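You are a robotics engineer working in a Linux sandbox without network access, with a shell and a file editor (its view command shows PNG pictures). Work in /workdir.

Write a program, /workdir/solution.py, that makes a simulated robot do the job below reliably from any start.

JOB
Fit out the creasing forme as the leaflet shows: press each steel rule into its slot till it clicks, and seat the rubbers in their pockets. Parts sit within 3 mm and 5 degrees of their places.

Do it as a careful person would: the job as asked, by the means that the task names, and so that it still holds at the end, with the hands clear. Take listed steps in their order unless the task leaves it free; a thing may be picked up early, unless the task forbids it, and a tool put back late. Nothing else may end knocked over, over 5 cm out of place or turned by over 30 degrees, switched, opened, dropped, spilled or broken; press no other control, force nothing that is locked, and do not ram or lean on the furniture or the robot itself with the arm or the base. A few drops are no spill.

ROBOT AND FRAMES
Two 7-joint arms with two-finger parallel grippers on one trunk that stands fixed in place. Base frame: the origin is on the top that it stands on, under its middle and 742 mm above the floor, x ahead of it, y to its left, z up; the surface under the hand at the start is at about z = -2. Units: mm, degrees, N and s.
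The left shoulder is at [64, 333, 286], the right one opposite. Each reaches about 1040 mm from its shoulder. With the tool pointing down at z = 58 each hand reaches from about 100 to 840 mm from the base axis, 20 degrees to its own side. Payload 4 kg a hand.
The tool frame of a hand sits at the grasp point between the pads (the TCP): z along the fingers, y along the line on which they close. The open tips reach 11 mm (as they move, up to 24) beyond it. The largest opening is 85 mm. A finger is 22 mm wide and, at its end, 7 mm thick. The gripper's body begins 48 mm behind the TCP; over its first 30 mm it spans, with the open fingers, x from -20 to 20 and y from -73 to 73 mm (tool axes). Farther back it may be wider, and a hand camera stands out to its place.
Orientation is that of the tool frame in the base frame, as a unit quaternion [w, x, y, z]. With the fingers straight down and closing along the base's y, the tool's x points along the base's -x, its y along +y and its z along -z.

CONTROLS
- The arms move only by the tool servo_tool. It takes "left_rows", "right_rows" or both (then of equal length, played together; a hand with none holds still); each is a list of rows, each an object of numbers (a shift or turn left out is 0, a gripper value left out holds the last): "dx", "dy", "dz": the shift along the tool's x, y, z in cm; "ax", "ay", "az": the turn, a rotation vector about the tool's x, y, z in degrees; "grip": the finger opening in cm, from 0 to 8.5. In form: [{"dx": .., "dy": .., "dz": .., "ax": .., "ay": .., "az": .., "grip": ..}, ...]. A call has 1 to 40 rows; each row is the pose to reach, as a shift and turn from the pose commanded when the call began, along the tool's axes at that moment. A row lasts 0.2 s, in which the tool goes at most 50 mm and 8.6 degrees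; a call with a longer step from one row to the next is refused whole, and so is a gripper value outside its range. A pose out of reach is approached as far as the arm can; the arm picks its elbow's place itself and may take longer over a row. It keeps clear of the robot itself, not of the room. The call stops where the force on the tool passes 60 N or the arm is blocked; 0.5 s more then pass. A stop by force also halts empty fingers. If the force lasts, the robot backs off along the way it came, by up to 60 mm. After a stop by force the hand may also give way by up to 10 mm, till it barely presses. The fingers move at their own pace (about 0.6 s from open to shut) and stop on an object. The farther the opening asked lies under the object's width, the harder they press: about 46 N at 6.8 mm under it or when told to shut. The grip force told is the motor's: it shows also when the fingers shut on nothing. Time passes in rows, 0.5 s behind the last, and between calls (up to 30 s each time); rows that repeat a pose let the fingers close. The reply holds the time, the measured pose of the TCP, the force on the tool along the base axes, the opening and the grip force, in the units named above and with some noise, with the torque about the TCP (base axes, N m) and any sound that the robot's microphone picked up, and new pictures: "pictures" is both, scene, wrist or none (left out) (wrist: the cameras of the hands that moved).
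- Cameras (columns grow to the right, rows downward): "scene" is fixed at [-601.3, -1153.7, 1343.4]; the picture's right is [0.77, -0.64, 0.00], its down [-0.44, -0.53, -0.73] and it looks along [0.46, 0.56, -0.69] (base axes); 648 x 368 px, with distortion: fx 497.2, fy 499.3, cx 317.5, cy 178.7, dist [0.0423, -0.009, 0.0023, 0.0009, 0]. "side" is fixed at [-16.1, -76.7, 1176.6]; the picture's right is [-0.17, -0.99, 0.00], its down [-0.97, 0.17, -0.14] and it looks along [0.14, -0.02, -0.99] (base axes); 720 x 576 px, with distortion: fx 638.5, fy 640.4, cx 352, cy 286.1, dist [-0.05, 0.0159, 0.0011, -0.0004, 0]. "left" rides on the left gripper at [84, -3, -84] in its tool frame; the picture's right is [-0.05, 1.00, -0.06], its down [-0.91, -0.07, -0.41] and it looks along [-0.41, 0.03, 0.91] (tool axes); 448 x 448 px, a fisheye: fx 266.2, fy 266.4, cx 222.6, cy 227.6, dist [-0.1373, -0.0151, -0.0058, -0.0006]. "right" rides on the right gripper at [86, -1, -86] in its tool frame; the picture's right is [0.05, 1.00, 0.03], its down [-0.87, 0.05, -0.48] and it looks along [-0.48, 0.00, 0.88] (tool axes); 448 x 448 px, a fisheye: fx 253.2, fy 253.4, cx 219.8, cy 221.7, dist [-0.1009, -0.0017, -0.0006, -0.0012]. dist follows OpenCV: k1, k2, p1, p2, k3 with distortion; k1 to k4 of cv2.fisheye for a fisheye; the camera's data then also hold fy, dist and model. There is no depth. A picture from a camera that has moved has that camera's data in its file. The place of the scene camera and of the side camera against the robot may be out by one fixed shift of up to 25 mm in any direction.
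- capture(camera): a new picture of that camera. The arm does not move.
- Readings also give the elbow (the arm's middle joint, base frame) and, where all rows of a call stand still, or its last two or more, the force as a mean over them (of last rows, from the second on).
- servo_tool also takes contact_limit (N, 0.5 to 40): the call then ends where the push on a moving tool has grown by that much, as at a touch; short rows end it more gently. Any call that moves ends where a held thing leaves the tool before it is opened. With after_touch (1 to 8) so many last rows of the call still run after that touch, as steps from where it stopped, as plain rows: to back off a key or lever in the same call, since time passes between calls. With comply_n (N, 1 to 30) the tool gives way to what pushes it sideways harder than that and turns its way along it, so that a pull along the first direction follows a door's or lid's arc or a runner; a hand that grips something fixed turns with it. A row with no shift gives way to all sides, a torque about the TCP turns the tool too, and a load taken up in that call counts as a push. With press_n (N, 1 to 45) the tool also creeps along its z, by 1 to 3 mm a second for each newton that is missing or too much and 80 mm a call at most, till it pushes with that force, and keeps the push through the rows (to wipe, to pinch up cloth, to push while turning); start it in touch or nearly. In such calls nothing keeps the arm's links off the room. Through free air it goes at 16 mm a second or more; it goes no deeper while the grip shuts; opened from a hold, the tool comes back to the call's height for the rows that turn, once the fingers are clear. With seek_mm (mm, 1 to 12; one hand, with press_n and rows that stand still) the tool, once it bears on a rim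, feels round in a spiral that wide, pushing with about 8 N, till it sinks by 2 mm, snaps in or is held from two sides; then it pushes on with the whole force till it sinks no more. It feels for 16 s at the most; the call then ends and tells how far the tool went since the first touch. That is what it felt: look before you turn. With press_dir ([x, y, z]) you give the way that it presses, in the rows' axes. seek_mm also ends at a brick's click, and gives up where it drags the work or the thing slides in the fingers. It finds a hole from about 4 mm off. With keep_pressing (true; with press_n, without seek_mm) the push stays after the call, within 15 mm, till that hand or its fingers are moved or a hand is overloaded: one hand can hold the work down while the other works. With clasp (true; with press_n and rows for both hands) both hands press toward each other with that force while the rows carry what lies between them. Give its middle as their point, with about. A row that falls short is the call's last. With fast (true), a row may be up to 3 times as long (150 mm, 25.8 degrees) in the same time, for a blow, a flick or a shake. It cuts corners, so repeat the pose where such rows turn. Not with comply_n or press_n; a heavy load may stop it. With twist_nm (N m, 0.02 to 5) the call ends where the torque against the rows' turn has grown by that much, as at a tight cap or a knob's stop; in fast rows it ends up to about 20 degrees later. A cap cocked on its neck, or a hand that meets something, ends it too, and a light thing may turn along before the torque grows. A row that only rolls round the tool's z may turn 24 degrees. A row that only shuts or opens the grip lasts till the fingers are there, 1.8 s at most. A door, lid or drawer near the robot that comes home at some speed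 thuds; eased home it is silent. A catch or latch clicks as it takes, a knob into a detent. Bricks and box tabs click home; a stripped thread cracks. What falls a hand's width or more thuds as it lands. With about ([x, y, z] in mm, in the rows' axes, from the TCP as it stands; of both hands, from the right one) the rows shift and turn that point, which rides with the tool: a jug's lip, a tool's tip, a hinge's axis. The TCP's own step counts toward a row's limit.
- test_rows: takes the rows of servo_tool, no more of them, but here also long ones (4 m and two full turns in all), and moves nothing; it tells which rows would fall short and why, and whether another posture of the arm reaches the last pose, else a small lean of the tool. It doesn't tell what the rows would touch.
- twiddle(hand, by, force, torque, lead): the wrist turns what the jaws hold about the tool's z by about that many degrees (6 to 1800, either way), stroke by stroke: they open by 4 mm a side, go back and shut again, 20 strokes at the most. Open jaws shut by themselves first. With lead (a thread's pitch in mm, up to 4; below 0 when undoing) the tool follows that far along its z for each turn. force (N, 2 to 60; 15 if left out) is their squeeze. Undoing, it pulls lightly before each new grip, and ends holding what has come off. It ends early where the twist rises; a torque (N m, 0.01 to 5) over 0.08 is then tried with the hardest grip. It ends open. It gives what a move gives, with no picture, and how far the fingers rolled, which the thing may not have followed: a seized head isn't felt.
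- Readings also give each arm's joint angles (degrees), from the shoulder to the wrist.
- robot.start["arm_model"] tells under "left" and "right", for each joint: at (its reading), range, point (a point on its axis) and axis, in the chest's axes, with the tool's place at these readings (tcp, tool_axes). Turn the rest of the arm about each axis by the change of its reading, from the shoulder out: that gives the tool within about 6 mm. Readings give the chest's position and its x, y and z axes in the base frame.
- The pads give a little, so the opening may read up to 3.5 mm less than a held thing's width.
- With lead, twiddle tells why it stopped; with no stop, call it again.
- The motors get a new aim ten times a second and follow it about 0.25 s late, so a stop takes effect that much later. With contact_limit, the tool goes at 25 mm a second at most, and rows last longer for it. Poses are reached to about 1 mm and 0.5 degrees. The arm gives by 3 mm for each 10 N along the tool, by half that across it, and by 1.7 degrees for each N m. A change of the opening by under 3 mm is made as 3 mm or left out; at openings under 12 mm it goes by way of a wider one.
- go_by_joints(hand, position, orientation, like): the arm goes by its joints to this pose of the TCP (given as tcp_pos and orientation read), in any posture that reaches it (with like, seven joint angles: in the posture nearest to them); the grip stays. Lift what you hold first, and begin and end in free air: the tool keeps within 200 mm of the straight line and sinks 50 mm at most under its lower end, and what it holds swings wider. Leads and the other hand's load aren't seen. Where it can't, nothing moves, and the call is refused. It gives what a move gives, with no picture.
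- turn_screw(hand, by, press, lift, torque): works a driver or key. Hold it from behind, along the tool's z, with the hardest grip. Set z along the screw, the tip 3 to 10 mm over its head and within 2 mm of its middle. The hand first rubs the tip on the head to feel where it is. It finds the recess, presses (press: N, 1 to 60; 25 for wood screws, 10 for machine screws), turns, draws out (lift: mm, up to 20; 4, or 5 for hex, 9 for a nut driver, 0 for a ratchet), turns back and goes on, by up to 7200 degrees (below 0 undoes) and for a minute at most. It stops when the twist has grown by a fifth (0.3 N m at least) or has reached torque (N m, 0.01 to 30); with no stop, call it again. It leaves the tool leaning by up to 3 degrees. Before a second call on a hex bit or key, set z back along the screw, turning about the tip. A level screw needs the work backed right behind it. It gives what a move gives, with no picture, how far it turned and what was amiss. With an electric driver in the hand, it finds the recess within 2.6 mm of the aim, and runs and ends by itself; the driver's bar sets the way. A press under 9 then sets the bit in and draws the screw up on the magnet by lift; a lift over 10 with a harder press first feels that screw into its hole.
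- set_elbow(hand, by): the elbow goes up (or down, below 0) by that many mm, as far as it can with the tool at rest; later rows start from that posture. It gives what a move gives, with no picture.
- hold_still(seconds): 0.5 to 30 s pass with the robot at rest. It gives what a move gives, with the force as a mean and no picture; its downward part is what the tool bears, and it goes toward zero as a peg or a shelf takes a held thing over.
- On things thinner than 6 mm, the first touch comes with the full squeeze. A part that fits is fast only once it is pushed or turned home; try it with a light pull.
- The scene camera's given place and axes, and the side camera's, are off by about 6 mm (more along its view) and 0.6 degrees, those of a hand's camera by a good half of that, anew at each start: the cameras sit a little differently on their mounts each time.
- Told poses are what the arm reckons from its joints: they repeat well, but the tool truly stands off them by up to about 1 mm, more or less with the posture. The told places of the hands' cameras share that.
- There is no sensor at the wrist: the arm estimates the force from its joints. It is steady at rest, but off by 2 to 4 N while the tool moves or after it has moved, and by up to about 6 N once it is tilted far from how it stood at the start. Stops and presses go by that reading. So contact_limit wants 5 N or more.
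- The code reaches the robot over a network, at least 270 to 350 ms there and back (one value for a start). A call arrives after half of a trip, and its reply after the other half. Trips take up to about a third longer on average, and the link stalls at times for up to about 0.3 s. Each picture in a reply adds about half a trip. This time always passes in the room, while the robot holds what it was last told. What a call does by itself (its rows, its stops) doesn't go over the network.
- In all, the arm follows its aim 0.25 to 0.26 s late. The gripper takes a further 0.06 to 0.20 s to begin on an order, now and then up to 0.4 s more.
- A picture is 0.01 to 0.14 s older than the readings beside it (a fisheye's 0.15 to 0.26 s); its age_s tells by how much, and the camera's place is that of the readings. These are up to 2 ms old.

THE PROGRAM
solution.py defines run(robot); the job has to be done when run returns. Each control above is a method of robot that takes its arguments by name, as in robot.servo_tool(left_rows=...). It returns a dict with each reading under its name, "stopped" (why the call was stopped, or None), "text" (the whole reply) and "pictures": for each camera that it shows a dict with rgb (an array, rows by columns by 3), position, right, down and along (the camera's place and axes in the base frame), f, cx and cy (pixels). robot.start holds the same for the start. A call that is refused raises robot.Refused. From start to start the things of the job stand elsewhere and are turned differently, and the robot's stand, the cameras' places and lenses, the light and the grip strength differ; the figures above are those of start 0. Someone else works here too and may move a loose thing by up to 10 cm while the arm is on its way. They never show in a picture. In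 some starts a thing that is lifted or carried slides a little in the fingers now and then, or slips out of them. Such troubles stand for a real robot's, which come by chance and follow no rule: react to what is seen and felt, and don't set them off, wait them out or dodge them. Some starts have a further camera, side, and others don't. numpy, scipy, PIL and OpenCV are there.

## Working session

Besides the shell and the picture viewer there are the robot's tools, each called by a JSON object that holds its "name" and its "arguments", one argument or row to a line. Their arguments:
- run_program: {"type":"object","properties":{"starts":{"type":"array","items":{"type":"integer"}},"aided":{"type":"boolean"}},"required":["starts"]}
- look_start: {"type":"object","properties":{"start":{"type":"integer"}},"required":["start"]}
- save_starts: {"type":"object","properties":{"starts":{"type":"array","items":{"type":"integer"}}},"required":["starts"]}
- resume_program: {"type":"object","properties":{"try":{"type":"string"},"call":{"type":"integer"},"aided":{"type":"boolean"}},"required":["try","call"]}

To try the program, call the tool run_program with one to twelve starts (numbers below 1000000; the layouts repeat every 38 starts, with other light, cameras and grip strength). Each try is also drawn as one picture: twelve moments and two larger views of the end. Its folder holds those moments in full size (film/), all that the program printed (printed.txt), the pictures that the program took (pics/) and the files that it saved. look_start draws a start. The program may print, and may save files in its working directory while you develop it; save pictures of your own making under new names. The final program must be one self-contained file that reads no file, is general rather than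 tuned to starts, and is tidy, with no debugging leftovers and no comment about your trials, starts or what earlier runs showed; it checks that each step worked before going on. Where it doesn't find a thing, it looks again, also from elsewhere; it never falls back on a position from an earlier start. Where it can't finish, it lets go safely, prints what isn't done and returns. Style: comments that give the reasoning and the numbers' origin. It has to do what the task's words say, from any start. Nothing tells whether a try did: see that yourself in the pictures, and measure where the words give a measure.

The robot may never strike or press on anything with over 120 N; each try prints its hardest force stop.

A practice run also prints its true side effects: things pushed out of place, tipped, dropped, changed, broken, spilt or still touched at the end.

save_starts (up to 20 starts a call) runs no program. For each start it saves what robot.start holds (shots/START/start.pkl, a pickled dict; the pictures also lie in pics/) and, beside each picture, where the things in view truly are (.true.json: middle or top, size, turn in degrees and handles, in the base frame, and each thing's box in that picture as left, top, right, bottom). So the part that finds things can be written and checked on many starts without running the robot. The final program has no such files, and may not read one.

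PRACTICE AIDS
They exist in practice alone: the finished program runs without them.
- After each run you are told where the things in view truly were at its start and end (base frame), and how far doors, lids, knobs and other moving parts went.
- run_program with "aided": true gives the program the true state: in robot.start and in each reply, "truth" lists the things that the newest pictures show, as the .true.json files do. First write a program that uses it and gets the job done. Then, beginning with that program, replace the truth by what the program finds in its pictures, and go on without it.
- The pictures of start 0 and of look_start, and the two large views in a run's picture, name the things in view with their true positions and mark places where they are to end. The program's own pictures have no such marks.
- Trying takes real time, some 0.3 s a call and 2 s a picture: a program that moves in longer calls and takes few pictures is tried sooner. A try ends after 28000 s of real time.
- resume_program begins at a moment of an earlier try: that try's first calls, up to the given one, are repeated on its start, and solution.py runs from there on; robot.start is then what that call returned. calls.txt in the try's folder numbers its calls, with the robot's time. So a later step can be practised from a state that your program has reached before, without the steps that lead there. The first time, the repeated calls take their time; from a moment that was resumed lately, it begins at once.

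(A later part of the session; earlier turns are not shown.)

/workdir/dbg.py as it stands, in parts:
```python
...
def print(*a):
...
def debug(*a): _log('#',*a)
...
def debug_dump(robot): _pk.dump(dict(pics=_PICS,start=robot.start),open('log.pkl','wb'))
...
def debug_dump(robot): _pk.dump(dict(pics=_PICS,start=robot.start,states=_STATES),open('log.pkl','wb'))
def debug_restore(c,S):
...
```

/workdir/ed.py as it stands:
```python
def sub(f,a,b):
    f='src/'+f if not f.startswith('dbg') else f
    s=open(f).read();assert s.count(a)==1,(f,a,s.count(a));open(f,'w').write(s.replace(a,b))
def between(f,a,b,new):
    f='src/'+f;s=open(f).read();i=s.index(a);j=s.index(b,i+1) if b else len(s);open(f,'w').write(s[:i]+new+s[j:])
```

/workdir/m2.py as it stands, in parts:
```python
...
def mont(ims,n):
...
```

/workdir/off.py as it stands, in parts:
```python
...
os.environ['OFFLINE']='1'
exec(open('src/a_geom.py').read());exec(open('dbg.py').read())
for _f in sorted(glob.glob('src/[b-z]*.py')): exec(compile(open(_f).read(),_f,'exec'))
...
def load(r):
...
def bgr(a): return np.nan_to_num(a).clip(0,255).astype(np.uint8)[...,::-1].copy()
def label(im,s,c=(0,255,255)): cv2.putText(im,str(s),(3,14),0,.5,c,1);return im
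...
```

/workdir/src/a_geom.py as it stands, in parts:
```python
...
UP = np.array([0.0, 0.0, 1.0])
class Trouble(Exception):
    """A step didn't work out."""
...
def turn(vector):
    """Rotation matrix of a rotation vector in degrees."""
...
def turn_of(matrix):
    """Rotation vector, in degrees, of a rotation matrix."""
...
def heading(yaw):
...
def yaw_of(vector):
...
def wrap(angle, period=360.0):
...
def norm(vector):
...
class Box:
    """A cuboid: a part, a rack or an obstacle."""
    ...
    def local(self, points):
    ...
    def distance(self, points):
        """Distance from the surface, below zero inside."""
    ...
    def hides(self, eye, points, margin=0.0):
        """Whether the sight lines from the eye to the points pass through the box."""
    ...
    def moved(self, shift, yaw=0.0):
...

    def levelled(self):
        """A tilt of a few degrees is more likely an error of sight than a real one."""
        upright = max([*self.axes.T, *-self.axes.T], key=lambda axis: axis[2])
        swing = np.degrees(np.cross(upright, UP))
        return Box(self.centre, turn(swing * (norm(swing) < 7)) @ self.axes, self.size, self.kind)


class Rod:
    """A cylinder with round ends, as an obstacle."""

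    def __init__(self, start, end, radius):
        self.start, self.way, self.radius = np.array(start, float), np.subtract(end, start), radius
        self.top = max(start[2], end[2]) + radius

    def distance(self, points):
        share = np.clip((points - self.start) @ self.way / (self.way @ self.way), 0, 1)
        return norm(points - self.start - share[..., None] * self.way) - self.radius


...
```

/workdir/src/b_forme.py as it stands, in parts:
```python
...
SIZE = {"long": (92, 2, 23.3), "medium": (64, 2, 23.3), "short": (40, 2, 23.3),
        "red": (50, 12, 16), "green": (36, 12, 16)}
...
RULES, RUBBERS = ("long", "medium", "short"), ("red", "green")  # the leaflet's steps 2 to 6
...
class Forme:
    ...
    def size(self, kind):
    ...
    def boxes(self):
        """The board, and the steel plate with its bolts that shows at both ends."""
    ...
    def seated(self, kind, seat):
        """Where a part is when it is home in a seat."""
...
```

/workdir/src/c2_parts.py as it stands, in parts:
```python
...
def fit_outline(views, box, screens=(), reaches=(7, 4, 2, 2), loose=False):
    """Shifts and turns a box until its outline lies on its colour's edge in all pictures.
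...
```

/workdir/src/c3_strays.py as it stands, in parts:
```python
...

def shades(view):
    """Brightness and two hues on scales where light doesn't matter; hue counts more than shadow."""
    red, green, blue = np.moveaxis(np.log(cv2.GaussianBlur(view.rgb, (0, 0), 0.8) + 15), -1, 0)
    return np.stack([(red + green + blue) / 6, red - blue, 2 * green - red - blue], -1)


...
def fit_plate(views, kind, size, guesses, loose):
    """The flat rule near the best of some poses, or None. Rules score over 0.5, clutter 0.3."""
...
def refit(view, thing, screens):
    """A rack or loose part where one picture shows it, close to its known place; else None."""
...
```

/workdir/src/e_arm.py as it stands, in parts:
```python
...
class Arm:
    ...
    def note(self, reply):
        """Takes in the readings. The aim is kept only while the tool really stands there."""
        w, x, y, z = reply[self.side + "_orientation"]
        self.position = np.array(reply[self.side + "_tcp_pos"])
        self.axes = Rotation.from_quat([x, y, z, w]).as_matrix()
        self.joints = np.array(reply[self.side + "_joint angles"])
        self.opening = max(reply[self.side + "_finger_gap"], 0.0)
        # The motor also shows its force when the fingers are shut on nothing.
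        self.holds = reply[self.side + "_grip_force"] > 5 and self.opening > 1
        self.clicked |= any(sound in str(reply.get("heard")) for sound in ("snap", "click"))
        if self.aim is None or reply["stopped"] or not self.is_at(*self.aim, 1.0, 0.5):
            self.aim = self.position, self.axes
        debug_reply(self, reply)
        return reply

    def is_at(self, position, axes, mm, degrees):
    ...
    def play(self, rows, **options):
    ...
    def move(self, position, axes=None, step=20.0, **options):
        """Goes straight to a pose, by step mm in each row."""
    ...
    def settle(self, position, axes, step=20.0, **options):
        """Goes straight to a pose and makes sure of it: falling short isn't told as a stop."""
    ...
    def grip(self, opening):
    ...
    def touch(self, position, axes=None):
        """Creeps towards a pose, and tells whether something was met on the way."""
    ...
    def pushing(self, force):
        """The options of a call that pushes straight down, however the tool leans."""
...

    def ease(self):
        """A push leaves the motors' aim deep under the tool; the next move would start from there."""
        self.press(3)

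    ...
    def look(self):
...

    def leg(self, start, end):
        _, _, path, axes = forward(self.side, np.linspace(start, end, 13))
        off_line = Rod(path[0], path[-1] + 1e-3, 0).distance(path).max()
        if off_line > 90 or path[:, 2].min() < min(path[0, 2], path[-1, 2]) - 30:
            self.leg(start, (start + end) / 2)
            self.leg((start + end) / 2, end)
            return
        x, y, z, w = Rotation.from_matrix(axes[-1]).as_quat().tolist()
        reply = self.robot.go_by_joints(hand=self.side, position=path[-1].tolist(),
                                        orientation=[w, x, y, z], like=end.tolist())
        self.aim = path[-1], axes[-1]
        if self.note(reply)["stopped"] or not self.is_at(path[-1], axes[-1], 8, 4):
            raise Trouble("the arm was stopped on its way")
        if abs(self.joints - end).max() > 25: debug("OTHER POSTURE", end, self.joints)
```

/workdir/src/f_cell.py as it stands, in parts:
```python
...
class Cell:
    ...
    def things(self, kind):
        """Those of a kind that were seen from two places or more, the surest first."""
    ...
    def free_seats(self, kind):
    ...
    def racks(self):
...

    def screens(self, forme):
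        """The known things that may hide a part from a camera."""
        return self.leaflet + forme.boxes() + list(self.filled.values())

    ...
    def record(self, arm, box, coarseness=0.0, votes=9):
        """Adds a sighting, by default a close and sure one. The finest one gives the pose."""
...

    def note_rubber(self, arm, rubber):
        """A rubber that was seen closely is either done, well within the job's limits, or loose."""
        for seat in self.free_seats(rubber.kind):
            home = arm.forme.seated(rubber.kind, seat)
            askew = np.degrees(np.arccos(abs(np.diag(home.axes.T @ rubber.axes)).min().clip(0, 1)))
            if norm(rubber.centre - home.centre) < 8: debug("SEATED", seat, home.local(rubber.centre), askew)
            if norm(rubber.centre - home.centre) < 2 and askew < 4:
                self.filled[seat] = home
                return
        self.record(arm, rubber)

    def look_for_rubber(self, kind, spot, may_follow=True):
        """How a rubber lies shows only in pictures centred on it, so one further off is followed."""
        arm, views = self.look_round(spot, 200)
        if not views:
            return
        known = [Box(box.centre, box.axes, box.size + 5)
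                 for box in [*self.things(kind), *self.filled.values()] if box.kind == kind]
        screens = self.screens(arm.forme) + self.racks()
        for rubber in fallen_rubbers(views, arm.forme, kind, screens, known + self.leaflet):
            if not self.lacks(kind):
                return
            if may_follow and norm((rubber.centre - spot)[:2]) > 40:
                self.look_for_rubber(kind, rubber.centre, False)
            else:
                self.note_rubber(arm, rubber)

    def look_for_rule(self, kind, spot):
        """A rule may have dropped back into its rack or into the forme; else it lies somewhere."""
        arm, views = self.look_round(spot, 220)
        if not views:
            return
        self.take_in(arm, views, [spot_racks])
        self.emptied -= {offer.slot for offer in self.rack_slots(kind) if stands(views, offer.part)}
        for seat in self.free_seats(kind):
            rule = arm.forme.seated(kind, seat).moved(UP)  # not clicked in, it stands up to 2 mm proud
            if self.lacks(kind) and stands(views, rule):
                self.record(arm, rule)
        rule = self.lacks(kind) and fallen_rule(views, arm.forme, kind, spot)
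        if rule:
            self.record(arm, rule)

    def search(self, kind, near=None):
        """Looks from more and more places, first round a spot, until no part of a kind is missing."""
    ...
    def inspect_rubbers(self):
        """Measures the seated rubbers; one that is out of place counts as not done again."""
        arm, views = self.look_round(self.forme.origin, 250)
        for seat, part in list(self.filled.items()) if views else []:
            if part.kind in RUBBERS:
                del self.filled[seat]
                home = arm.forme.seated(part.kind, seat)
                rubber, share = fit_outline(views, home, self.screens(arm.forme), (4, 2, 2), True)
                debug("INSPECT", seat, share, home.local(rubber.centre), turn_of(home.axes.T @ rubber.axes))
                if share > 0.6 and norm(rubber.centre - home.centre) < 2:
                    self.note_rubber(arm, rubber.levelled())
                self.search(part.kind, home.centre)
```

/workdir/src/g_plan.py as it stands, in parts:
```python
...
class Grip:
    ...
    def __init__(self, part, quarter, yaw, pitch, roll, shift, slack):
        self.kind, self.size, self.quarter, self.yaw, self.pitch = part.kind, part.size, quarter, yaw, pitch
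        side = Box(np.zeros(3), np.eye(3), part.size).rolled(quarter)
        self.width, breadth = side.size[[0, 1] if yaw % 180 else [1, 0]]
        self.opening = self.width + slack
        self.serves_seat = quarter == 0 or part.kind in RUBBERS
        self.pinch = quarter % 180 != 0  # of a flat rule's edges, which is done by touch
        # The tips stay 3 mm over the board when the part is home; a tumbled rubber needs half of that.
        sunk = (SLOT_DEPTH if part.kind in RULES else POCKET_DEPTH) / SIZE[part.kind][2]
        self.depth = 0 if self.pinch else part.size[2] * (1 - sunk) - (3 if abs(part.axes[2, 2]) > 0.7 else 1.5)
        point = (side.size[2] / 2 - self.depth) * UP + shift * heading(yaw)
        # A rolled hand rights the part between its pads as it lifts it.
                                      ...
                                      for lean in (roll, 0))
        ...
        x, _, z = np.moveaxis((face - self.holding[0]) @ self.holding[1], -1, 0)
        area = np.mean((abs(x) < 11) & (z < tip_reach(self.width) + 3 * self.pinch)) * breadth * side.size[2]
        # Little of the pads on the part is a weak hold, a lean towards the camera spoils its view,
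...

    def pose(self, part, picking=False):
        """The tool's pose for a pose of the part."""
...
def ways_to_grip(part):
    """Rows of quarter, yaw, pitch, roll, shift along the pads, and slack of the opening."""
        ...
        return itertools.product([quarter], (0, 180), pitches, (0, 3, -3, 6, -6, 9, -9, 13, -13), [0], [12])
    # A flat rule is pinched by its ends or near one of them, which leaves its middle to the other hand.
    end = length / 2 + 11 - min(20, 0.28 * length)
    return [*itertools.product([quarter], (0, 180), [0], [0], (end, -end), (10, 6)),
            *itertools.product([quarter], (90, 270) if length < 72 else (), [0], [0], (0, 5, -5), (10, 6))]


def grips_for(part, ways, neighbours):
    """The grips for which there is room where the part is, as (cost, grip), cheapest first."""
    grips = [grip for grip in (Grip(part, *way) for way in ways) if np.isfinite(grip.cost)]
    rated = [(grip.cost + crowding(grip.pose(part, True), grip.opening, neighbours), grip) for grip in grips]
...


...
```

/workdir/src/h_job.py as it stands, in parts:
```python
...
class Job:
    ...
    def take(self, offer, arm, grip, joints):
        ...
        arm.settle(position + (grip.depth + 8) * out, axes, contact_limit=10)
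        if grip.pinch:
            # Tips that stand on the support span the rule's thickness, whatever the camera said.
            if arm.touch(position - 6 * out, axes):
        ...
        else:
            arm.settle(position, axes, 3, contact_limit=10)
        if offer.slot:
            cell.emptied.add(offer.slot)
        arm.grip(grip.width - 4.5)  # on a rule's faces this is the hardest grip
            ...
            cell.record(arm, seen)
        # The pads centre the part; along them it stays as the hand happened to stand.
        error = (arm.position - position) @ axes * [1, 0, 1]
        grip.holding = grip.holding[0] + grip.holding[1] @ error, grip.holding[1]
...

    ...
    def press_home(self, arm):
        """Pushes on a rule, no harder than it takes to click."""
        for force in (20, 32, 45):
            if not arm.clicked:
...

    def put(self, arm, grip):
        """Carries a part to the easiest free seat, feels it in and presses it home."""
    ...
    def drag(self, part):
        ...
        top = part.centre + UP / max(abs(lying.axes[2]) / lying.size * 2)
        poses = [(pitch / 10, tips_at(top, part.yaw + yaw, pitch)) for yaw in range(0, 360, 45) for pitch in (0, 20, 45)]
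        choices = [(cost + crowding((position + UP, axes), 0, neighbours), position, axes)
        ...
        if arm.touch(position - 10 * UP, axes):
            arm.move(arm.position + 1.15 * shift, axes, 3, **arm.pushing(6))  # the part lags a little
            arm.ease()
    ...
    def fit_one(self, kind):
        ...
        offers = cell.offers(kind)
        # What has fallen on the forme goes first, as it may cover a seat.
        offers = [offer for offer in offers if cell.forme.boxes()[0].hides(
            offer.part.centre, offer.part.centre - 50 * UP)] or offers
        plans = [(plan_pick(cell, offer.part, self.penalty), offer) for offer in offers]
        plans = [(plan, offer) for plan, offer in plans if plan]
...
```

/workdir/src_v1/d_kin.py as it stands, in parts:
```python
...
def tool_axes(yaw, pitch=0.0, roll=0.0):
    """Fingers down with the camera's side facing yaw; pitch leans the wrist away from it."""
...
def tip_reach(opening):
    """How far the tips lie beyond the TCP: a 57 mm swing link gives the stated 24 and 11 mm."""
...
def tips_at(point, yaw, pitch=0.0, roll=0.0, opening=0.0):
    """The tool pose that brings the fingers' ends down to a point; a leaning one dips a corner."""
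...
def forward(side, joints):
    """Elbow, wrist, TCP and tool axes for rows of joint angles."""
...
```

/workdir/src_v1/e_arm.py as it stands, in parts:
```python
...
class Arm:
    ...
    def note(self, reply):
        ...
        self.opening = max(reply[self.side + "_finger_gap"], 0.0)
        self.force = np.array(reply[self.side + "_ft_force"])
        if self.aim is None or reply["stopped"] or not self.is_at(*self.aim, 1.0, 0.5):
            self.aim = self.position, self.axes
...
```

{"name": "resume_program", "arguments": {
  "try": "018_start5",
  "call": 96
}}

```text
start 5: the program ran to its end; ended at 246 s after 9 calls; force stops 0; side effects: the hand isn't clear of kf long2; picture: runs/021_start5/film.png
truly, at the start (base frame, mm): ejection rubber middle [190.0, 313.0, 1.0], turned -24.0 degrees; ejection rubber middle [629.0, 201.0, 1.0], turned 9.0 degrees; ejection rubber middle [431.0, 216.0, 1.0], turned 29.0 degrees; ejection rubber middle [243.0, 445.0, 1.0], turned -127.0 degrees; ejection rubber middle [182.0, -97.0, 1.0], turned 33.0 degrees; ejection rubber middle [539.0, -351.0, 1.0], turned -144.0 degrees; long creasing rule middle [300.0, 310.0, 11.0], turned 84.0 degrees; long creasing rule middle [297.0, 278.0, 11.0], turned 84.0 degrees; long creasing rule middle [293.0, 246.0, 11.0], turned 84.0 degrees; long creasing rule middle [289.0, 213.0, 11.0], turned 84.0 degrees; medium creasing rule middle [253.0, -301.0, 11.0], turned 80.0 degrees; medium creasing rule middle [287.0, -306.0, 11.0], turned 80.0 degrees; medium creasing rule middle [320.0, -312.0, 11.0], turned 80.0 degrees; medium creasing rule middle [354.0, -318.0, 11.0], turned 80.0 degrees; short creasing rule middle [239.0, -381.0, 11.0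], turned 80.0 degrees; short creasing rule middle [273.0, -387.0, 11.0], turned 80.0 degrees
truly, at the end (base frame, mm): ejection rubber middle [190.0, 313.0, 1.0], turned -24.0 degrees; ejection rubber middle [629.0, 201.0, 1.0], turned 9.0 degrees; ejection rubber middle [431.0, 216.0, 1.0], turned 29.0 degrees; ejection rubber middle [243.0, 445.0, 1.0], turned -127.0 degrees; ejection rubber middle [182.0, -97.0, 1.0], turned 33.0 degrees; ejection rubber middle [539.0, -351.0, 1.0], turned -144.0 degrees; long creasing rule middle [351.0, 103.0, 10.0], turned 89.0 degrees; long creasing rule middle [350.0, 34.0, 10.0], turned 89.0 degrees; long creasing rule middle [350.0, -11.0, 10.0], turned 89.0 degrees; long creasing rule middle [290.0, 214.0, 11.0], turned 84.0 degrees; medium creasing rule middle [253.0, -301.0, 11.0], turned 80.0 degrees; medium creasing rule middle [287.0, -306.0, 11.0], turned 80.0 degrees; medium creasing rule middle [320.0, -312.0, 11.0], turned 80.0 degrees; medium creasing rule middle [354.0, -318.0, 11.0], turned 80.0 degrees; short creasing rule middle [239.0, -381.0, 11.0], turned 80.0 degrees; short creasing rule middle [273.0, -387.0, 11.0], turned 80.0 degrees
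```

```bash
cd /workdir && python3 lg.py 021_start5 -5 50
```

```text
-1 231.0 l __init__<__init__<__init__ [156.5 713. 452.9] y75.8 t0 g 0.0 62 F [2 0 -1] TOUCH
0 r __init__<__init__<__init__ [350.4 -9.9 39.1] y-0.3 t0 g 1.9 77 F [-1 1 2] TOUCH
1 r press [350.4 -9.7 39.] y-0.3 t0 g 1.9 77 F [-4 -2 19]
2 r [350.5 -9.7 39.] y-0.3 t0 g 1.9 77 F [-4 -2 19]
3 r [350.4 -9.7 38.9] y-0.3 t0 g 1.9 77 F [-4 -4 27]
# STEP 30 [-0.78 0.46 4.28]
4 r [350.3 -9.8 38.9] y-0.5 t0 g 1.9 77 F [-4 -2 28]
# STEP 30 [-0.8 0.7 1.12]
5 r [350.2 -9.8 38.8] y-0.5 t1 g 1.9 76 F [-4 -3 38]
# STEP 40 [-0.74 0.4 4.84]
6 r [350. -9.9 37.9] y-0.5 t1 g 1.9 77 F [-3 -4 40] snap
# STEP 40 [-0.86 0.69 0.75]
7 r press<ease [350.1 -10.2 37.8] y-0.5 t0 g 1.9 76 F [4 4 4]
8 r grip [350.1 -10.2 37.7] y-0.5 t0 g 13.9 0 F [1 2 1]
9 r move [347.4 -11.4 51.] y-0.5 t0 g 13.9 0 F [0 0 -2]
```

```bash
cd /workdir && python3 lg.py 018_start7 240 256; grep -n "STATE" runs/018_start7/log.txt | head -20; python3 lg.py 018_start5 186 200;  python3 lg.py 018_start10 262 277
```

```text
240 r grip<put [362.3 -77.2 38.9] y84.9 t45 g 14.1 0 F [2 1 1]
241 r move<put [361.7 -76.6 54.5] y84.9 t45 g 14.1 0 F [1 -1 0]
242 r move<put [362.3 -77. 99.1] y84.4 t45 g 14.1 0 F [3 0 2]
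# PLAN short right [243.86 -437.58 12.1] [0. 0. 1.] 0 0 20 [-5.66 0. 29.76] 14.05766823343143
243 r grip<take [362.1 -76.8 98.7] y84.4 t45 g 14.1 0 F [3 0 1]
# route 0.5 0 0 7.379461699696613
244 r leg<travel<take [503.9 21.4 469.8] y160.3 t84 g 14.1 0 F [2 0 0]
245 r leg<leg<leg [666.3 -214.7 389.5] y115.4 t75 g 14.1 0 F [2 1 1]
246 r leg<leg<leg [610.3 -469.2 248.1] y83.7 t52 g 14.1 0 F [4 0 1]
247 r leg<leg<leg [403.1 -551.6 125.1] y76.8 t21 g 14.1 0 F [2 1 1]
248 r leg<leg<leg [243. -442.6 102.5] y79.6 t20 g 14.1 0 F [2 1 1]
249 picture 34 take
# SEEN [0.16 -0.04 0.] 0.03955202210926245 0.9846153846153847 0.27321590325756423
250 r move<settle<take [242.8 -442.6 59.1] y79.6 t20 g 14.1 0 F [2 0 0]
251 r move<settle<take [242.8 -442.7 41.9] y79.5 t20 g 14.1 0 F [3 1 0]
252 r grip<take [242.8 -442.9 42.1] y79.6 t20 g 2.1 61 F [2 1 1]
253 r move<take [243. -443.5 56.1] y79.6 t20 g 2.1 62 F [2 0 0]
254 r move<take [242.7 -442.9 102.8] y79.6 t20 g 2.1 61 F [3 2 0]
# route 0.06 0.06 0 15.78515719361451
255 r leg<travel<put [253.9 -458.7 115.6] y79.9 t19 g 2.1 61 F [1 1 0]
!! Setback with a short rule: it found no way there; nothing moved
256 r move<let_go [253.6 -458. 51.7] y79.9 t19 g 2.1 61 F [2 1 2] TOUCH
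74:# STATE 44
97:# STATE 60
123:# STATE 79
147:# STATE 96
171:# STATE 113
202:# STATE 136
227:# STATE 154
255:# STATE 175
281:# STATE 194
309:# STATE 215
344:# STATE 242
400:# STATE 272
430:# STATE 294
466:# STATE 317
494:# STATE 331
536:# STATE 362
561:# STATE 380
585:# STATE 397
616:# STATE 420
661:# STATE 447
186 l leg<travel<hand_over [316.8 -33.7 115.8] y26.4 t1 g 22.0 23 F [1 1 3]
187 l leg<travel<hand_over [307.1 -2.8 151.8] y-38.6 t45 g 22.0 23 F [2 3 0]
188 l leg<travel<hand_over [299.5 0.3 129.9] y-38.2 t47 g 22.0 23 F [2 3 2]
189 r leg<leg<travel [366.7 -453.6 239.2] y-137.5 t47 g 13.9 0 F [2 0 1]
190 r leg<leg<travel [324.3 -164.9 150.2] y172.1 t72 g 13.6 0 F [2 -2 2]
191 r move<settle<hand_over [309.5 -75.5 120.9] y171.9 t72 g 13.9 0 F [2 1 -1]
192 r move<settle<hand_over [305.9 -52.1 112.5] y171.9 t72 g 13.9 0 F [2 2 2]
193 r grip<hand_over [306.4 -52. 113.6] y171.9 t72 g 1.9 77 F [1 2 2]
194 l grip<hand_over [299.9 0.3 129.8] y-38.1 t47 g 32.5 0 F [2 1 3]
195 l move<hand_over [365.5 33.2 198.2] y-38.1 t47 g 32.5 0 F [2 1 2]
196 l leg<leg<travel [467.9 447.2 308.4] y17.6 t23 g 32.5 0 F [1 1 1]
197 l leg<leg<travel [155.3 712.9 453.1] y76.0 t0 g 32.5 0 F [1 2 1]
# route 0.5 0 0 9.31559367056854
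198 r leg<travel<put [491.4 -45.3 373.3] y-179.9 t79 g 1.9 77 F [1 2 -2]
199 r leg<leg<travel [473.3 89.9 184.4] y-82.0 t48 g 1.9 76 F [1 2 1]
!! Setback with a long rule: it found no way there; nothing moved
200 r move<let_go [473.2 90. 48.8] y-82.0 t48 g 1.9 76 F [1 0 3] TOUCH
262 r move<put [383.6 -37. 62.5] y-93.9 t20 g 13.9 0 F [0 -1 -1]
263 r move<put [382.5 -36.3 107.9] y-93.9 t20 g 13.9 0 F [0 -1 -1]
# PLAN short left [171.66 446.42 20.29] [0. 0. 1.] 0 0 30 [-6.69 0. 29.73] 14.086744384620127
264 r leg<leg<travel [494.3 -452.3 276.8] y-85.8 t9 g 13.9 0 F [2 -1 -1]
265 r leg<leg<travel [156.2 -713.2 453.2] y-76.2 t0 g 13.9 0 F [2 0 -1]
266 l grip<take [156.4 712.7 453.] y75.8 t0 g 13.9 0 F [1 1 -2]
267 l leg<travel<take [171.7 453.6 110.5] y-92.3 t30 g 13.9 0 F [0 0 -1]
268 picture 44 take
# SEEN [1.31 1.28 0.] -0.22301124316062726 1.0 0.16243618422418823
269 l move<settle<take [174.1 454.3 66.8] y-92.8 t30 g 13.9 0 F [0 -1 -1]
270 l move<settle<take [173.5 454.3 49.7] y-92.9 t30 g 13.9 0 F [-1 -2 -1]
271 l grip<take [173.4 454.4 49.8] y-92.8 t30 g 1.9 58 F [-2 -1 -1]
272 l move<take [173.1 454.9 63.7] y-92.8 t30 g 1.9 59 F [-1 0 -1]
273 l move<take [173.5 454.2 110.] y-92.8 t30 g 1.9 58 F [-1 -2 -1]
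# route 0.2 0.5 0 12.09847659846011
274 l leg<travel<put [186.1 525.2 150.1] y-90.8 t22 g 1.9 58 F [0 -1 -1]
275 l leg<leg<leg [398.3 623.4 151.] y-81.6 t17 g 1.9 59 F [0 2 -3]
276 l leg<leg<leg [654.7 425.6 267.5] y-86.7 t49 g 1.9 58 F [0 -2 -3]
!! Setback with a short rule: it found no way there; nothing moved
277 l move<let_go [655.1 426.3 34.3] y-86.5 t49 g 1.9 58 F [-2 -2 -4] TOUCH
```

```bash
cd /workdir && python3 - <<'E'
from ed import *
between('e_arm.py','    def leg(self, start, end):',None,'''    def leg(self, start, end):
        """One stretch of a route, halved while it curves or while the robot won't take it."""
        _, _, path, axes = forward(self.side, np.linspace(start, end, 13))
        off_line = Rod(path[0], path[-1] + 1e-3, 0).distance(path).max()
        if off_line < 90 and path[:, 2].min() > min(path[0, 2], path[-1, 2]) - 30:
            try:
                return self.go_by_joints(path[-1], axes[-1], end)
            except self.robot.Refused:
                debug("REFUSED", path[-1], start, end)
                if abs(end - start).max() < 15:  # so short a way is the same by the tool's rows
                    return self.settle(path[-1], axes[-1], 15)
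        self.leg(start, (start + end) / 2)
        self.leg((start + end) / 2, end)

    def go_by_joints(self, position, axes, joints):
        x, y, z, w = Rotation.from_matrix(axes).as_quat().tolist()
        reply = self.robot.go_by_joints(hand=self.side, position=position.tolist(),
                                        orientation=[w, x, y, z], like=joints.tolist())
        self.aim = position, axes
        if self.note(reply)["stopped"] or not self.is_at(position, axes, 8, 4):
            raise Trouble("the arm was stopped on its way")
        if abs(self.joints - joints).max() > 25: debug("OTHER POSTURE", joints, self.joints)
''')
sub('e_arm.py','''        self.opening = max(''','''        self.force = np.array(reply[self.side + "_ft_force"])
        self.opening = max(''')
sub('e_arm.py','''    def ease(self):''','''    def bear(self, force):
        """Shifts the motors' aim so that the tool bears straight down with about this force.

        The arm gives by 0.2 mm/N sideways and 0.4 mm/N or more upwards, but not squarely: a plain
        push also leans on the slot's wall with a quarter of its force, which jams a rule.
        """
        shift = (self.force - force * UP) * [0.2, 0.2, 0.4] @ self.axes / 10
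        self.aim = None
        self.play([dict(zip(("dx", "dy", "dz"), (shift * k / 3).tolist())) for k in (1, 2, 3, 3, 3)])

    def ease(self):''')
between('h_job.py','''        for force in (20, 32, 45):''','''    def put(''','''        for force in (18, 28, 36, 42, 47, 51, 54, 54):  # at 60 N the robot stops by itself
            if not arm.clicked:
                arm.bear(force)
        arm.ease()
        arm.bear(3)

''')
E
python3 mkstate.py 018_start10 298
cat > x4.py <<'E'
def run(robot):
  try:
    j=Job(robot);c=j.cell;debug_restore(c,_S)
    a=c.arms['left'];f=a.forme;K='short';rule=c.things(K)[0];L,_,W=rule.size
    for ends,shift,roll,pitch,dyaw in [(1,0,0,4,0),(1,0,0,8,0),(1,0,0,12,0),(1,0,0,20,0),(1,0,0,-12,0),(1,0,1,12,3),(0,10,0,4,0),(0,10,0,8,0),(0,10,0,12,0),(0,-10,0,12,0),(0,-10,0,20,0),(0,-10,0,35,0),(0,10,0,-12,0),(0,-10,1,12,3),(0,-10,-1,20,-3),(0,-19,0,0,0)]:
        w=L if ends else W;slack=10
        a.grip(w+slack);v=a.look();rule=refit(v,rule,[]) or fit_plate([v],K,rule.size,np.random.default_rng(0).uniform([-60,-60,0,0,0,0],[60,60,0,180,0,0],(20000,6))+[*rule.centre+UP,0,0,0],False)
        yaw=min((rule.yaw+90*ends+k for k in (0,180)),key=lambda y:abs(wrap(y-yaw_of(a.axes[:,0])-30)))
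        pos,ax=tips_at(np.r_[rule.centre[:2],f.table]+shift*heading(yaw),yaw+dyaw,pitch,roll,w+slack)
        a.move(pos+60*UP,ax);a.settle(pos+5*UP,ax);a.touch(pos-6*UP,ax);z=a.position[2];ext=tip_reach(w)-tip_reach(w+slack);t=turn_of(ax.T@a.axes)
        a.grip(w-4.5)
        g=a.opening;dz=a.position[2]-z;t2=turn_of(ax.T@a.axes);F=a.force
        r=a.move(pos+14*UP,ax,3);r=a.move(pos+50*UP,ax,10)
        debug('RESULT',ends,shift,roll,pitch,dyaw,'gap %.1f touch %.1f rise %.1f'%(g-w,z-pos[2],dz-ext),F,a.holds,a.opening-w,r['left_grip_force'])
        if a.holds: a.look();a.move(pos+4*UP,ax,10);a.grip(w+10)
        a.move(pos+60*UP,tool_axes(yaw))
  finally: debug_dump(robot)
E
sh xb.sh x4.py
```

```text
(no output)
```

{"name": "resume_program", "arguments": {
  "try": "018_start10",
  "call": 298,
  "aided": true
}}

```text
start 10: the program ran to its end; ended at 1025 s after 191 calls; force stops 0; side effects: none; picture: runs/022_start10/film.png
truly, at the start (base frame, mm): ejection rubber middle [480.0, 303.0, 8.0], turned 81.0 degrees; ejection rubber middle [340.0, 261.0, 8.0], turned -116.0 degrees; ejection rubber middle [475.0, -45.0, 8.0], turned -177.0 degrees; ejection rubber middle [197.0, 174.0, 8.0], turned 174.0 degrees; ejection rubber middle [184.0, -110.0, 8.0], turned 114.0 degrees; ejection rubber middle [455.0, 376.0, 8.0], turned -152.0 degrees; long creasing rule middle [343.0, -292.0, 19.0], turned -82.0 degrees; long creasing rule middle [338.0, -257.0, 19.0], turned -82.0 degrees; long creasing rule middle [333.0, -222.0, 19.0], turned -82.0 degrees; long creasing rule middle [327.0, -186.0, 19.0], turned -82.0 degrees; medium creasing rule middle [281.0, 352.0, 19.0], turned -93.0 degrees; medium creasing rule middle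 [243.0, 354.0, 19.0], turned -93.0 degrees; medium creasing rule middle [206.0, 356.0, 19.0], turned -93.0 degrees; medium creasing rule middle [168.0, 358.0, 19.0], turned -93.0 degrees; short creasing rule middle [285.0, 442.0, 19.0], turned -93.0 degrees; short creasing rule middle [248.0, 444.0, 19.0], turned -93.0 degrees
truly, at the end (base frame, mm): ejection rubber middle [480.0, 303.0, 8.0], turned 81.0 degrees; ejection rubber middle [340.0, 261.0, 8.0], turned -116.0 degrees; ejection rubber middle [475.0, -45.0, 8.0], turned -177.0 degrees; ejection rubber middle [197.0, 174.0, 8.0], turned 174.0 degrees; ejection rubber middle [184.0, -110.0, 8.0], turned 114.0 degrees; ejection rubber middle [455.0, 376.0, 8.0], turned -152.0 degrees; long creasing rule middle [333.0, -14.0, 19.0], turned -94.0 degrees; long creasing rule middle [338.0, 61.0, 19.0], turned -94.0 degrees; long creasing rule middle [341.0, 111.0, 19.0], turned -94.0 degrees; long creasing rule middle [346.0, 186.0, 19.0], turned -94.0 degrees; medium creasing rule middle [395.0, 145.0, 19.0], turned -94.0 degrees; medium creasing rule middle [233.0, 30.0, 19.0], turned -94.0 degrees; medium creasing rule middle [283.0, 27.0, 19.0], turned -94.0 degrees; medium creasing rule middle [445.0, 142.0, 19.0], turned -94.0 degrees; short creasing rule middle [285.0, 442.0, 19.0], turned -93.0 degrees; short creasing rule middle [383.0, -42.0, 19.0], turned 86.0 degrees
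```

```bash
cd /workdir && python3 lg.py 022_start10 -5 500 "RESULT|HELD|STOP"
```

```text
8 # RESULT 1 0 0 4 0 gap -4.0 touch -0.0 rise 2.2 [0.6 0.8 3.6] False -4.534887692402535 0.0
17 # RESULT 1 0 0 8 0 gap -0.2 touch -0.0 rise 0.2 [0.3 -1.4 1.4] True -0.2348876924025376 24.8
29 # RESULT 1 0 0 12 0 gap -0.2 touch -0.0 rise 0.4 [-1.2 0.8 2.5] True -0.2348876924025376 25.2
42 # RESULT 1 0 0 20 0 gap -0.2 touch 0.2 rise -0.1 [1.1 -0.8 4.4] True -0.2348876924025376 25.2
54 # RESULT 1 0 0 -12 0 gap -0.2 touch -0.0 rise 0.3 [-0.4 -0.1 0.1] True -0.2348876924025376 24.7
66 # RESULT 1 0 1 12 3 gap -0.2 touch 0.2 rise 0.2 [0.1 -0.5 2.8] True -0.2348876924025376 24.5
78 # RESULT 0 10 0 4 0 gap -0.3 touch 0.5 rise -0.2 [1.5 1. 1.7] True -0.3105720808244783 24.2
91 # RESULT 0 10 0 8 0 gap -0.3 touch 0.1 rise -0.1 [-0.8 -0.2 1.4] True -0.3105720808244783 25.0
104 # RESULT 0 10 0 12 0 gap -0.3 touch 0.0 rise 0.1 [-2.6 -0.9 1.7] True -0.3105720808244783 25.0
116 # RESULT 0 -10 0 12 0 gap -0.8 touch 0.1 rise 0.3 [-0.6 0.5 1.3] True -0.8105720808244783 24.0
128 # RESULT 0 -10 0 20 0 gap -0.3 touch -0.2 rise 0.3 [-1.5 -2.2 1.9] True -0.3105720808244783 25.1
141 # RESULT 0 -10 0 35 0 gap -0.3 touch -0.0 rise 0.1 [-1.6 -2.2 0.4] True -0.3105720808244783 29.3
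154 # RESULT 0 10 0 -12 0 gap -0.3 touch 0.1 rise 0.1 [0.7 1.9 0.3] True -0.3105720808244783 25.1
166 # RESULT 0 -10 1 12 3 gap -5.8 touch 0.4 rise 1.7 [0.7 -1.2 -1.3] False -5.810572080824478 0.0
175 # RESULT 0 -10 -1 20 -3 gap -0.3 touch 0.3 rise 0.0 [0.2 -2.1 1.4] True -0.3105720808244783 24.5
187 # RESULT 0 -19 0 0 0 gap -0.3 touch 0.1 rise 0.3 [-0.4 -0.4 0.3] True -0.3105720808244783 24.4
```

```bash
cd /workdir && cat vp.py; python3 - <<'E'
from off import *
L=load('022_start10')
P=[p for p in L['pics']]
ims=[]
for i,p in enumerate(P):
    t=np.degrees(np.arccos(-p['axes'][2,2].clip(-1,1)))
    if t>2: ims.append(label(cv2.resize(bgr(p['view'].rgb)[200:400,120:330],None,fx=1.5,fy=1.5),'%d t%.0f'%(p['call'],t)))
cv2.imwrite('v/a.png',mont(ims[1:13],4))
E
```

```text
from off import *
# usage: vp.py cols zoom [y0] run:pic,pic ...
cols=int(sys.argv[1]);z=float(sys.argv[2]);ims=[];y0=130;A=sys.argv[3:]
if ':' not in A[0]: y0=int(A.pop(0))
for a in A:
    r,ks=a.split(':');L=load(r)
    for k in ks.split(','):
        im=bgr(L['pics'][int(k)]['view'].rgb)
        if z>1.3: im=im[y0:y0+220,114:334]
        ims.append(label(cv2.resize(im,None,fx=z,fy=z,interpolation=cv2.INTER_CUBIC),r[4:]+':'+k))
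cv2.imwrite('v/a.png',mont(ims,cols))
```

View /workdir/v/a.png

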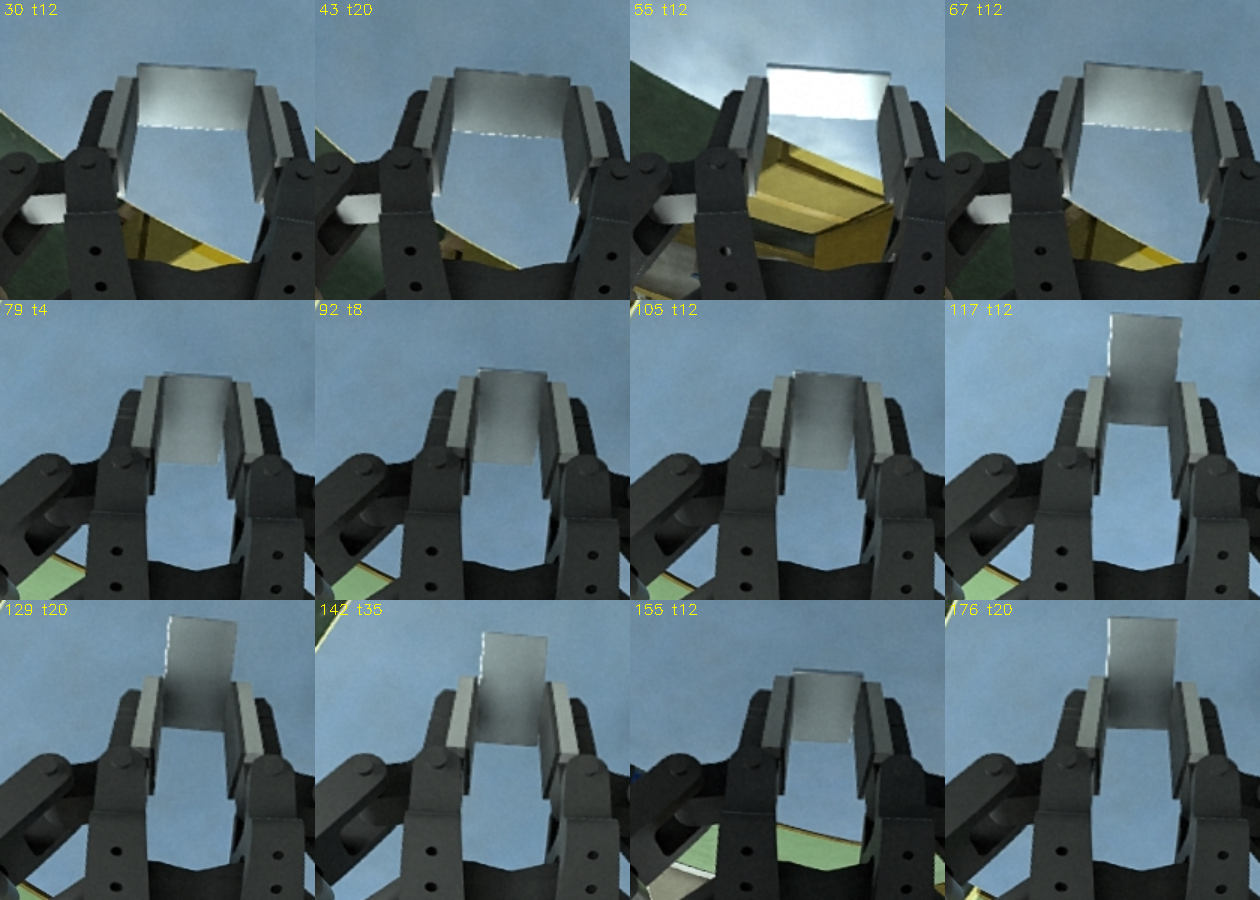

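```bash
cd /workdir && python3 - <<'E'
from ed import *
# pinch with a lean
between('g_plan.py','''    # A flat rule is pinched by its ends''','''def grips_for''','''    # A flat rule is pinched by its ends or near one of them, which leaves its middle to the other
    # hand. The hand leans, since level fingertips tend to ride up onto the rule; their corners don't.
    end = length / 2 + 11 - min(20, 0.28 * length)
    by_ends = (90, 270) if length < 72 else ()
    return [*itertools.product([quarter], (0, 180), (12, -12, 22, 35), [0], (end, -end), (10, 6)),
            *itertools.product([quarter], by_ends, (12, -12, 22, 35), [0], (4, -4, 10, -10), (10, 6))]


''')
sub('g_plan.py','''z < tip_reach(self.width) + 3 * self.pinch)) * breadth * side.size[2]''','''z < tip_reach(self.width) + 2 * self.pinch)) * breadth * side.size[2]
        area *= 5 if self.pinch else 1  # sharp edges bite into the pads''')
between('h_job.py','''        if grip.pinch:
            # Tips''','''        if offer.slot:
            cell.emptied''','''        on_support = grip.pinch and arm.touch(position - 6 * out, axes)
        if not grip.pinch:
            arm.settle(position, axes, 3, contact_limit=10)
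''')
sub('h_job.py','''        # The pads centre the part; along them it stays as the hand happened to stand.
''','''        if on_support:  # then the tips span the rule's thickness, whatever the camera said
            position = position + ((arm.position - position) @ out + part.size[1]) * out
        # The pads centre the part; along them it stays as the hand happened to stand.
''')
# levelling
between('a_geom.py','''    def levelled(self):''','''class Rod''','''    def levelled(self):
        """A side that seems to slope by less than 7 mm and 18 degrees is in truth lying flat."""
        axes = self.axes
        for k in range(3):
            slope = axes[2, k]
            if abs(slope) < min(0.3, 7 / self.size[k]):
                hinge = np.cross(UP, axes[:, k])
                axes = turn(np.degrees(np.arcsin(slope)) * hinge / norm(hinge)) @ axes
        return Box(self.centre, axes, self.size, self.kind)

    def is_under(self, point):
        return self.hides(point + 100 * UP, point - 100 * UP)


''')
between('f_cell.py','''    def note_rubber(self''','''    def look_for_rubber''','''    def note_fallen(self, arm, part):
        """Cameras are poor at height, so a part that seems close to its support is put on it."""
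        tops = [box.top for box in arm.forme.boxes() + self.racks() if box.is_under(part.centre)]
        gap = max(tops, default=arm.forme.table) - (2 * part.centre[2] - part.top)
        self.record(arm, part.moved(gap * UP if abs(gap) < 5 else 0))

    def note_rubber(self, arm, rubber):
        """A rubber that was seen closely is either done, well within the job's limits, or loose."""
        for seat in self.free_seats(rubber.kind):
            home = arm.forme.seated(rubber.kind, seat)
            if is_home(rubber, home):
                self.filled[seat] = home
                return
        self.note_fallen(arm, rubber)

''')
sub('f_cell.py','''        if rule:
            self.record(arm, rule)''','''        if rule:
            self.note_fallen(arm, rule)''')
between('f_cell.py','''                del self.filled[seat]
                home =''',None,'''                home = arm.forme.seated(part.kind, seat)
                rubber, share = fit_outline(views, home, self.screens(arm.forme, part), (4, 2, 2), True)
                debug("INSPECT", seat, share, home.local(rubber.centre), turn_of(home.axes.T @ rubber.axes))
                if share < 0.55 or not is_home(rubber.levelled(), home):
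                    del self.filled[seat]
                    self.search(part.kind, home.centre)
''')
sub('f_cell.py','''    def screens(self, forme):
        """The known things that may hide a part from a camera."""
        return self.leaflet + forme.boxes() + list(self.filled.values())''','''    def screens(self, forme, part=None):
        """The known things that may hide a part from a camera."""
        return self.leaflet + forme.boxes() + [box for box in self.filled.values() if box is not part]''')
sub('c3_strays.py','''def shades(view):''','''def is_home(rubber, home):
    """Whether a rubber is seen within 2 mm and 4 degrees of its place; too low it can't be."""
    x, y, z = rubber.centre - home.centre
    askew = np.degrees(np.arccos(abs(np.diag(home.axes.T @ rubber.axes)).min().clip(0, 1)))
    if norm(rubber.centre - home.centre) < 8: debug("SEATED", home.local(rubber.centre), askew)
    return np.hypot(x, y) < 2 and z < 2 and askew < 4


def shades(view):''')
between('h_job.py','''        # What has fallen on the forme goes first''','''        plans = [(plan_pick''','''        # What has fallen goes first, as it may cover a seat or be in the way at a rack.
        offers = [offer for offer in offers if kind in RULES and not offer.slot
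                  or cell.forme.boxes()[0].is_under(offer.part.centre)] or offers
''')
sub('h_job.py','''        poses = [(pitch / 10, tips_at(top''','''        top += 4 * (part.kind == "long") * part.axes[:, 2]  # beside the notch
        poses = [(pitch / 10, tips_at(top''')
sub('h_job.py','''            arm.move(arm.position + 1.15 * shift, axes, 3, **arm.pushing(6))  # the part lags a little''','''            # The part lags a little behind the fingers.
            arm.move(arm.position + 1.15 * shift, axes, 3, contact_limit=18, **arm.pushing(6))''')
E
cat > t_pinch.py <<'E'
from off import *
for k in RULES:
    p=Box([0,0,1],turn([90,0,0]),SIZE[k],k)
    G=grips_for(p,ways_to_grip(p),[Box([0,0,-50],np.eye(3),[999,999,100])])
    print(k,len(G))
    for c,g in G[:14]: print('  %.1f'%c,g.yaw,g.pitch,g.opening-g.width,g.pose(p,True)[0])
b=Box([0,0,0],turn([0,0,30])@turn([12,3,0])@turn([90,0,0]),SIZE['long']);print(b.levelled().axes)
b=Box([0,0,0],turn([0,0,30])@turn([0,11,0])@turn([80,0,0]),SIZE['long']);print(b.levelled().axes)
E
python3 t_pinch.py
```

```text
long 20
  7.9 0 12 9.999999999999996 [32.98  0.   27.77]
  7.9 180 12 9.999999999999996 [-32.98   0.    27.77]
  8.2 0 12 9.999999999999996 [-41.02   0.    27.77]
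  8.2 180 12 9.999999999999996 [41.02  0.   27.77]
  8.6 0 -12 9.999999999999996 [-32.98   0.    27.77]
  8.6 180 -12 9.999999999999996 [32.98  0.   27.77]
  8.9 0 -12 9.999999999999996 [41.02  0.   27.77]
  8.9 180 -12 9.999999999999996 [-41.02   0.    27.77]
  9.7 0 12 6.0 [32.98  0.   27.77]
  9.7 180 12 6.0 [-32.98   0.    27.77]
  9.9 0 12 6.0 [-41.02   0.    27.77]
  9.9 180 12 6.0 [41.02  0.   27.77]
  10.3 0 -12 6.0 [-32.98   0.    27.77]
  10.3 180 -12 6.0 [32.98  0.   27.77]
medium 60
  3.6 90 12 10.0 [ 0.    1.23 21.85]
  3.6 270 12 10.0 [-0.   -1.23 21.85]
  4.3 90 -12 10.0 [-0.   -1.23 21.85]
  4.3 270 -12 10.0 [ 0.    1.23 21.85]
  4.3 90 12 10.0 [ 0.    7.23 21.85]
  4.3 270 12 10.0 [-0.   -7.23 21.85]
  5.0 90 -12 10.0 [-0.   -7.23 21.85]
  5.0 270 -12 10.0 [ 0.    7.23 21.85]
  5.1 90 12 6.0 [ 0.    1.23 21.85]
  5.1 270 12 6.0 [-0.   -1.23 21.85]
  5.2 90 12 10.0 [-0.   -6.77 21.85]
  5.2 270 12 10.0 [ 0.    6.77 21.85]
  5.8 90 -12 6.0 [-0.   -1.23 21.85]
  5.8 270 -12 6.0 [ 0.    1.23 21.85]
short 48
  3.6 90 12 10.0 [ 0.    0.29 26.32]
  3.6 270 12 10.0 [-0.   -0.29 26.32]
  4.3 90 -12 10.0 [-0.   -0.29 26.32]
  4.3 270 -12 10.0 [ 0.    0.29 26.32]
  4.3 90 12 10.0 [ 0.    6.29 26.32]
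  4.3 270 12 10.0 [-0.   -6.29 26.32]
  5.0 90 -12 10.0 [-0.   -6.29 26.32]
  5.0 270 -12 10.0 [ 0.    6.29 26.32]
  5.1 90 12 6.0 [ 0.    0.29 26.32]
  5.1 270 12 6.0 [-0.   -0.29 26.32]
  5.2 90 12 10.0 [-0.   -7.71 26.32]
  5.2 270 12 10.0 [ 0.    7.71 26.32]
  5.6 0 12 9.999999999999996 [15.78  0.   27.77]
  5.6 180 12 9.999999999999996 [-15.78   0.    27.77]
[[ 0.86 -0.    0.5 ]
 [ 0.5   0.   -0.86]
 [ 0.    1.    0.  ]]
[[ 0.83  0.16  0.53]
 [ 0.52  0.1  -0.85]
 [-0.19  0.98 -0.  ]]
```

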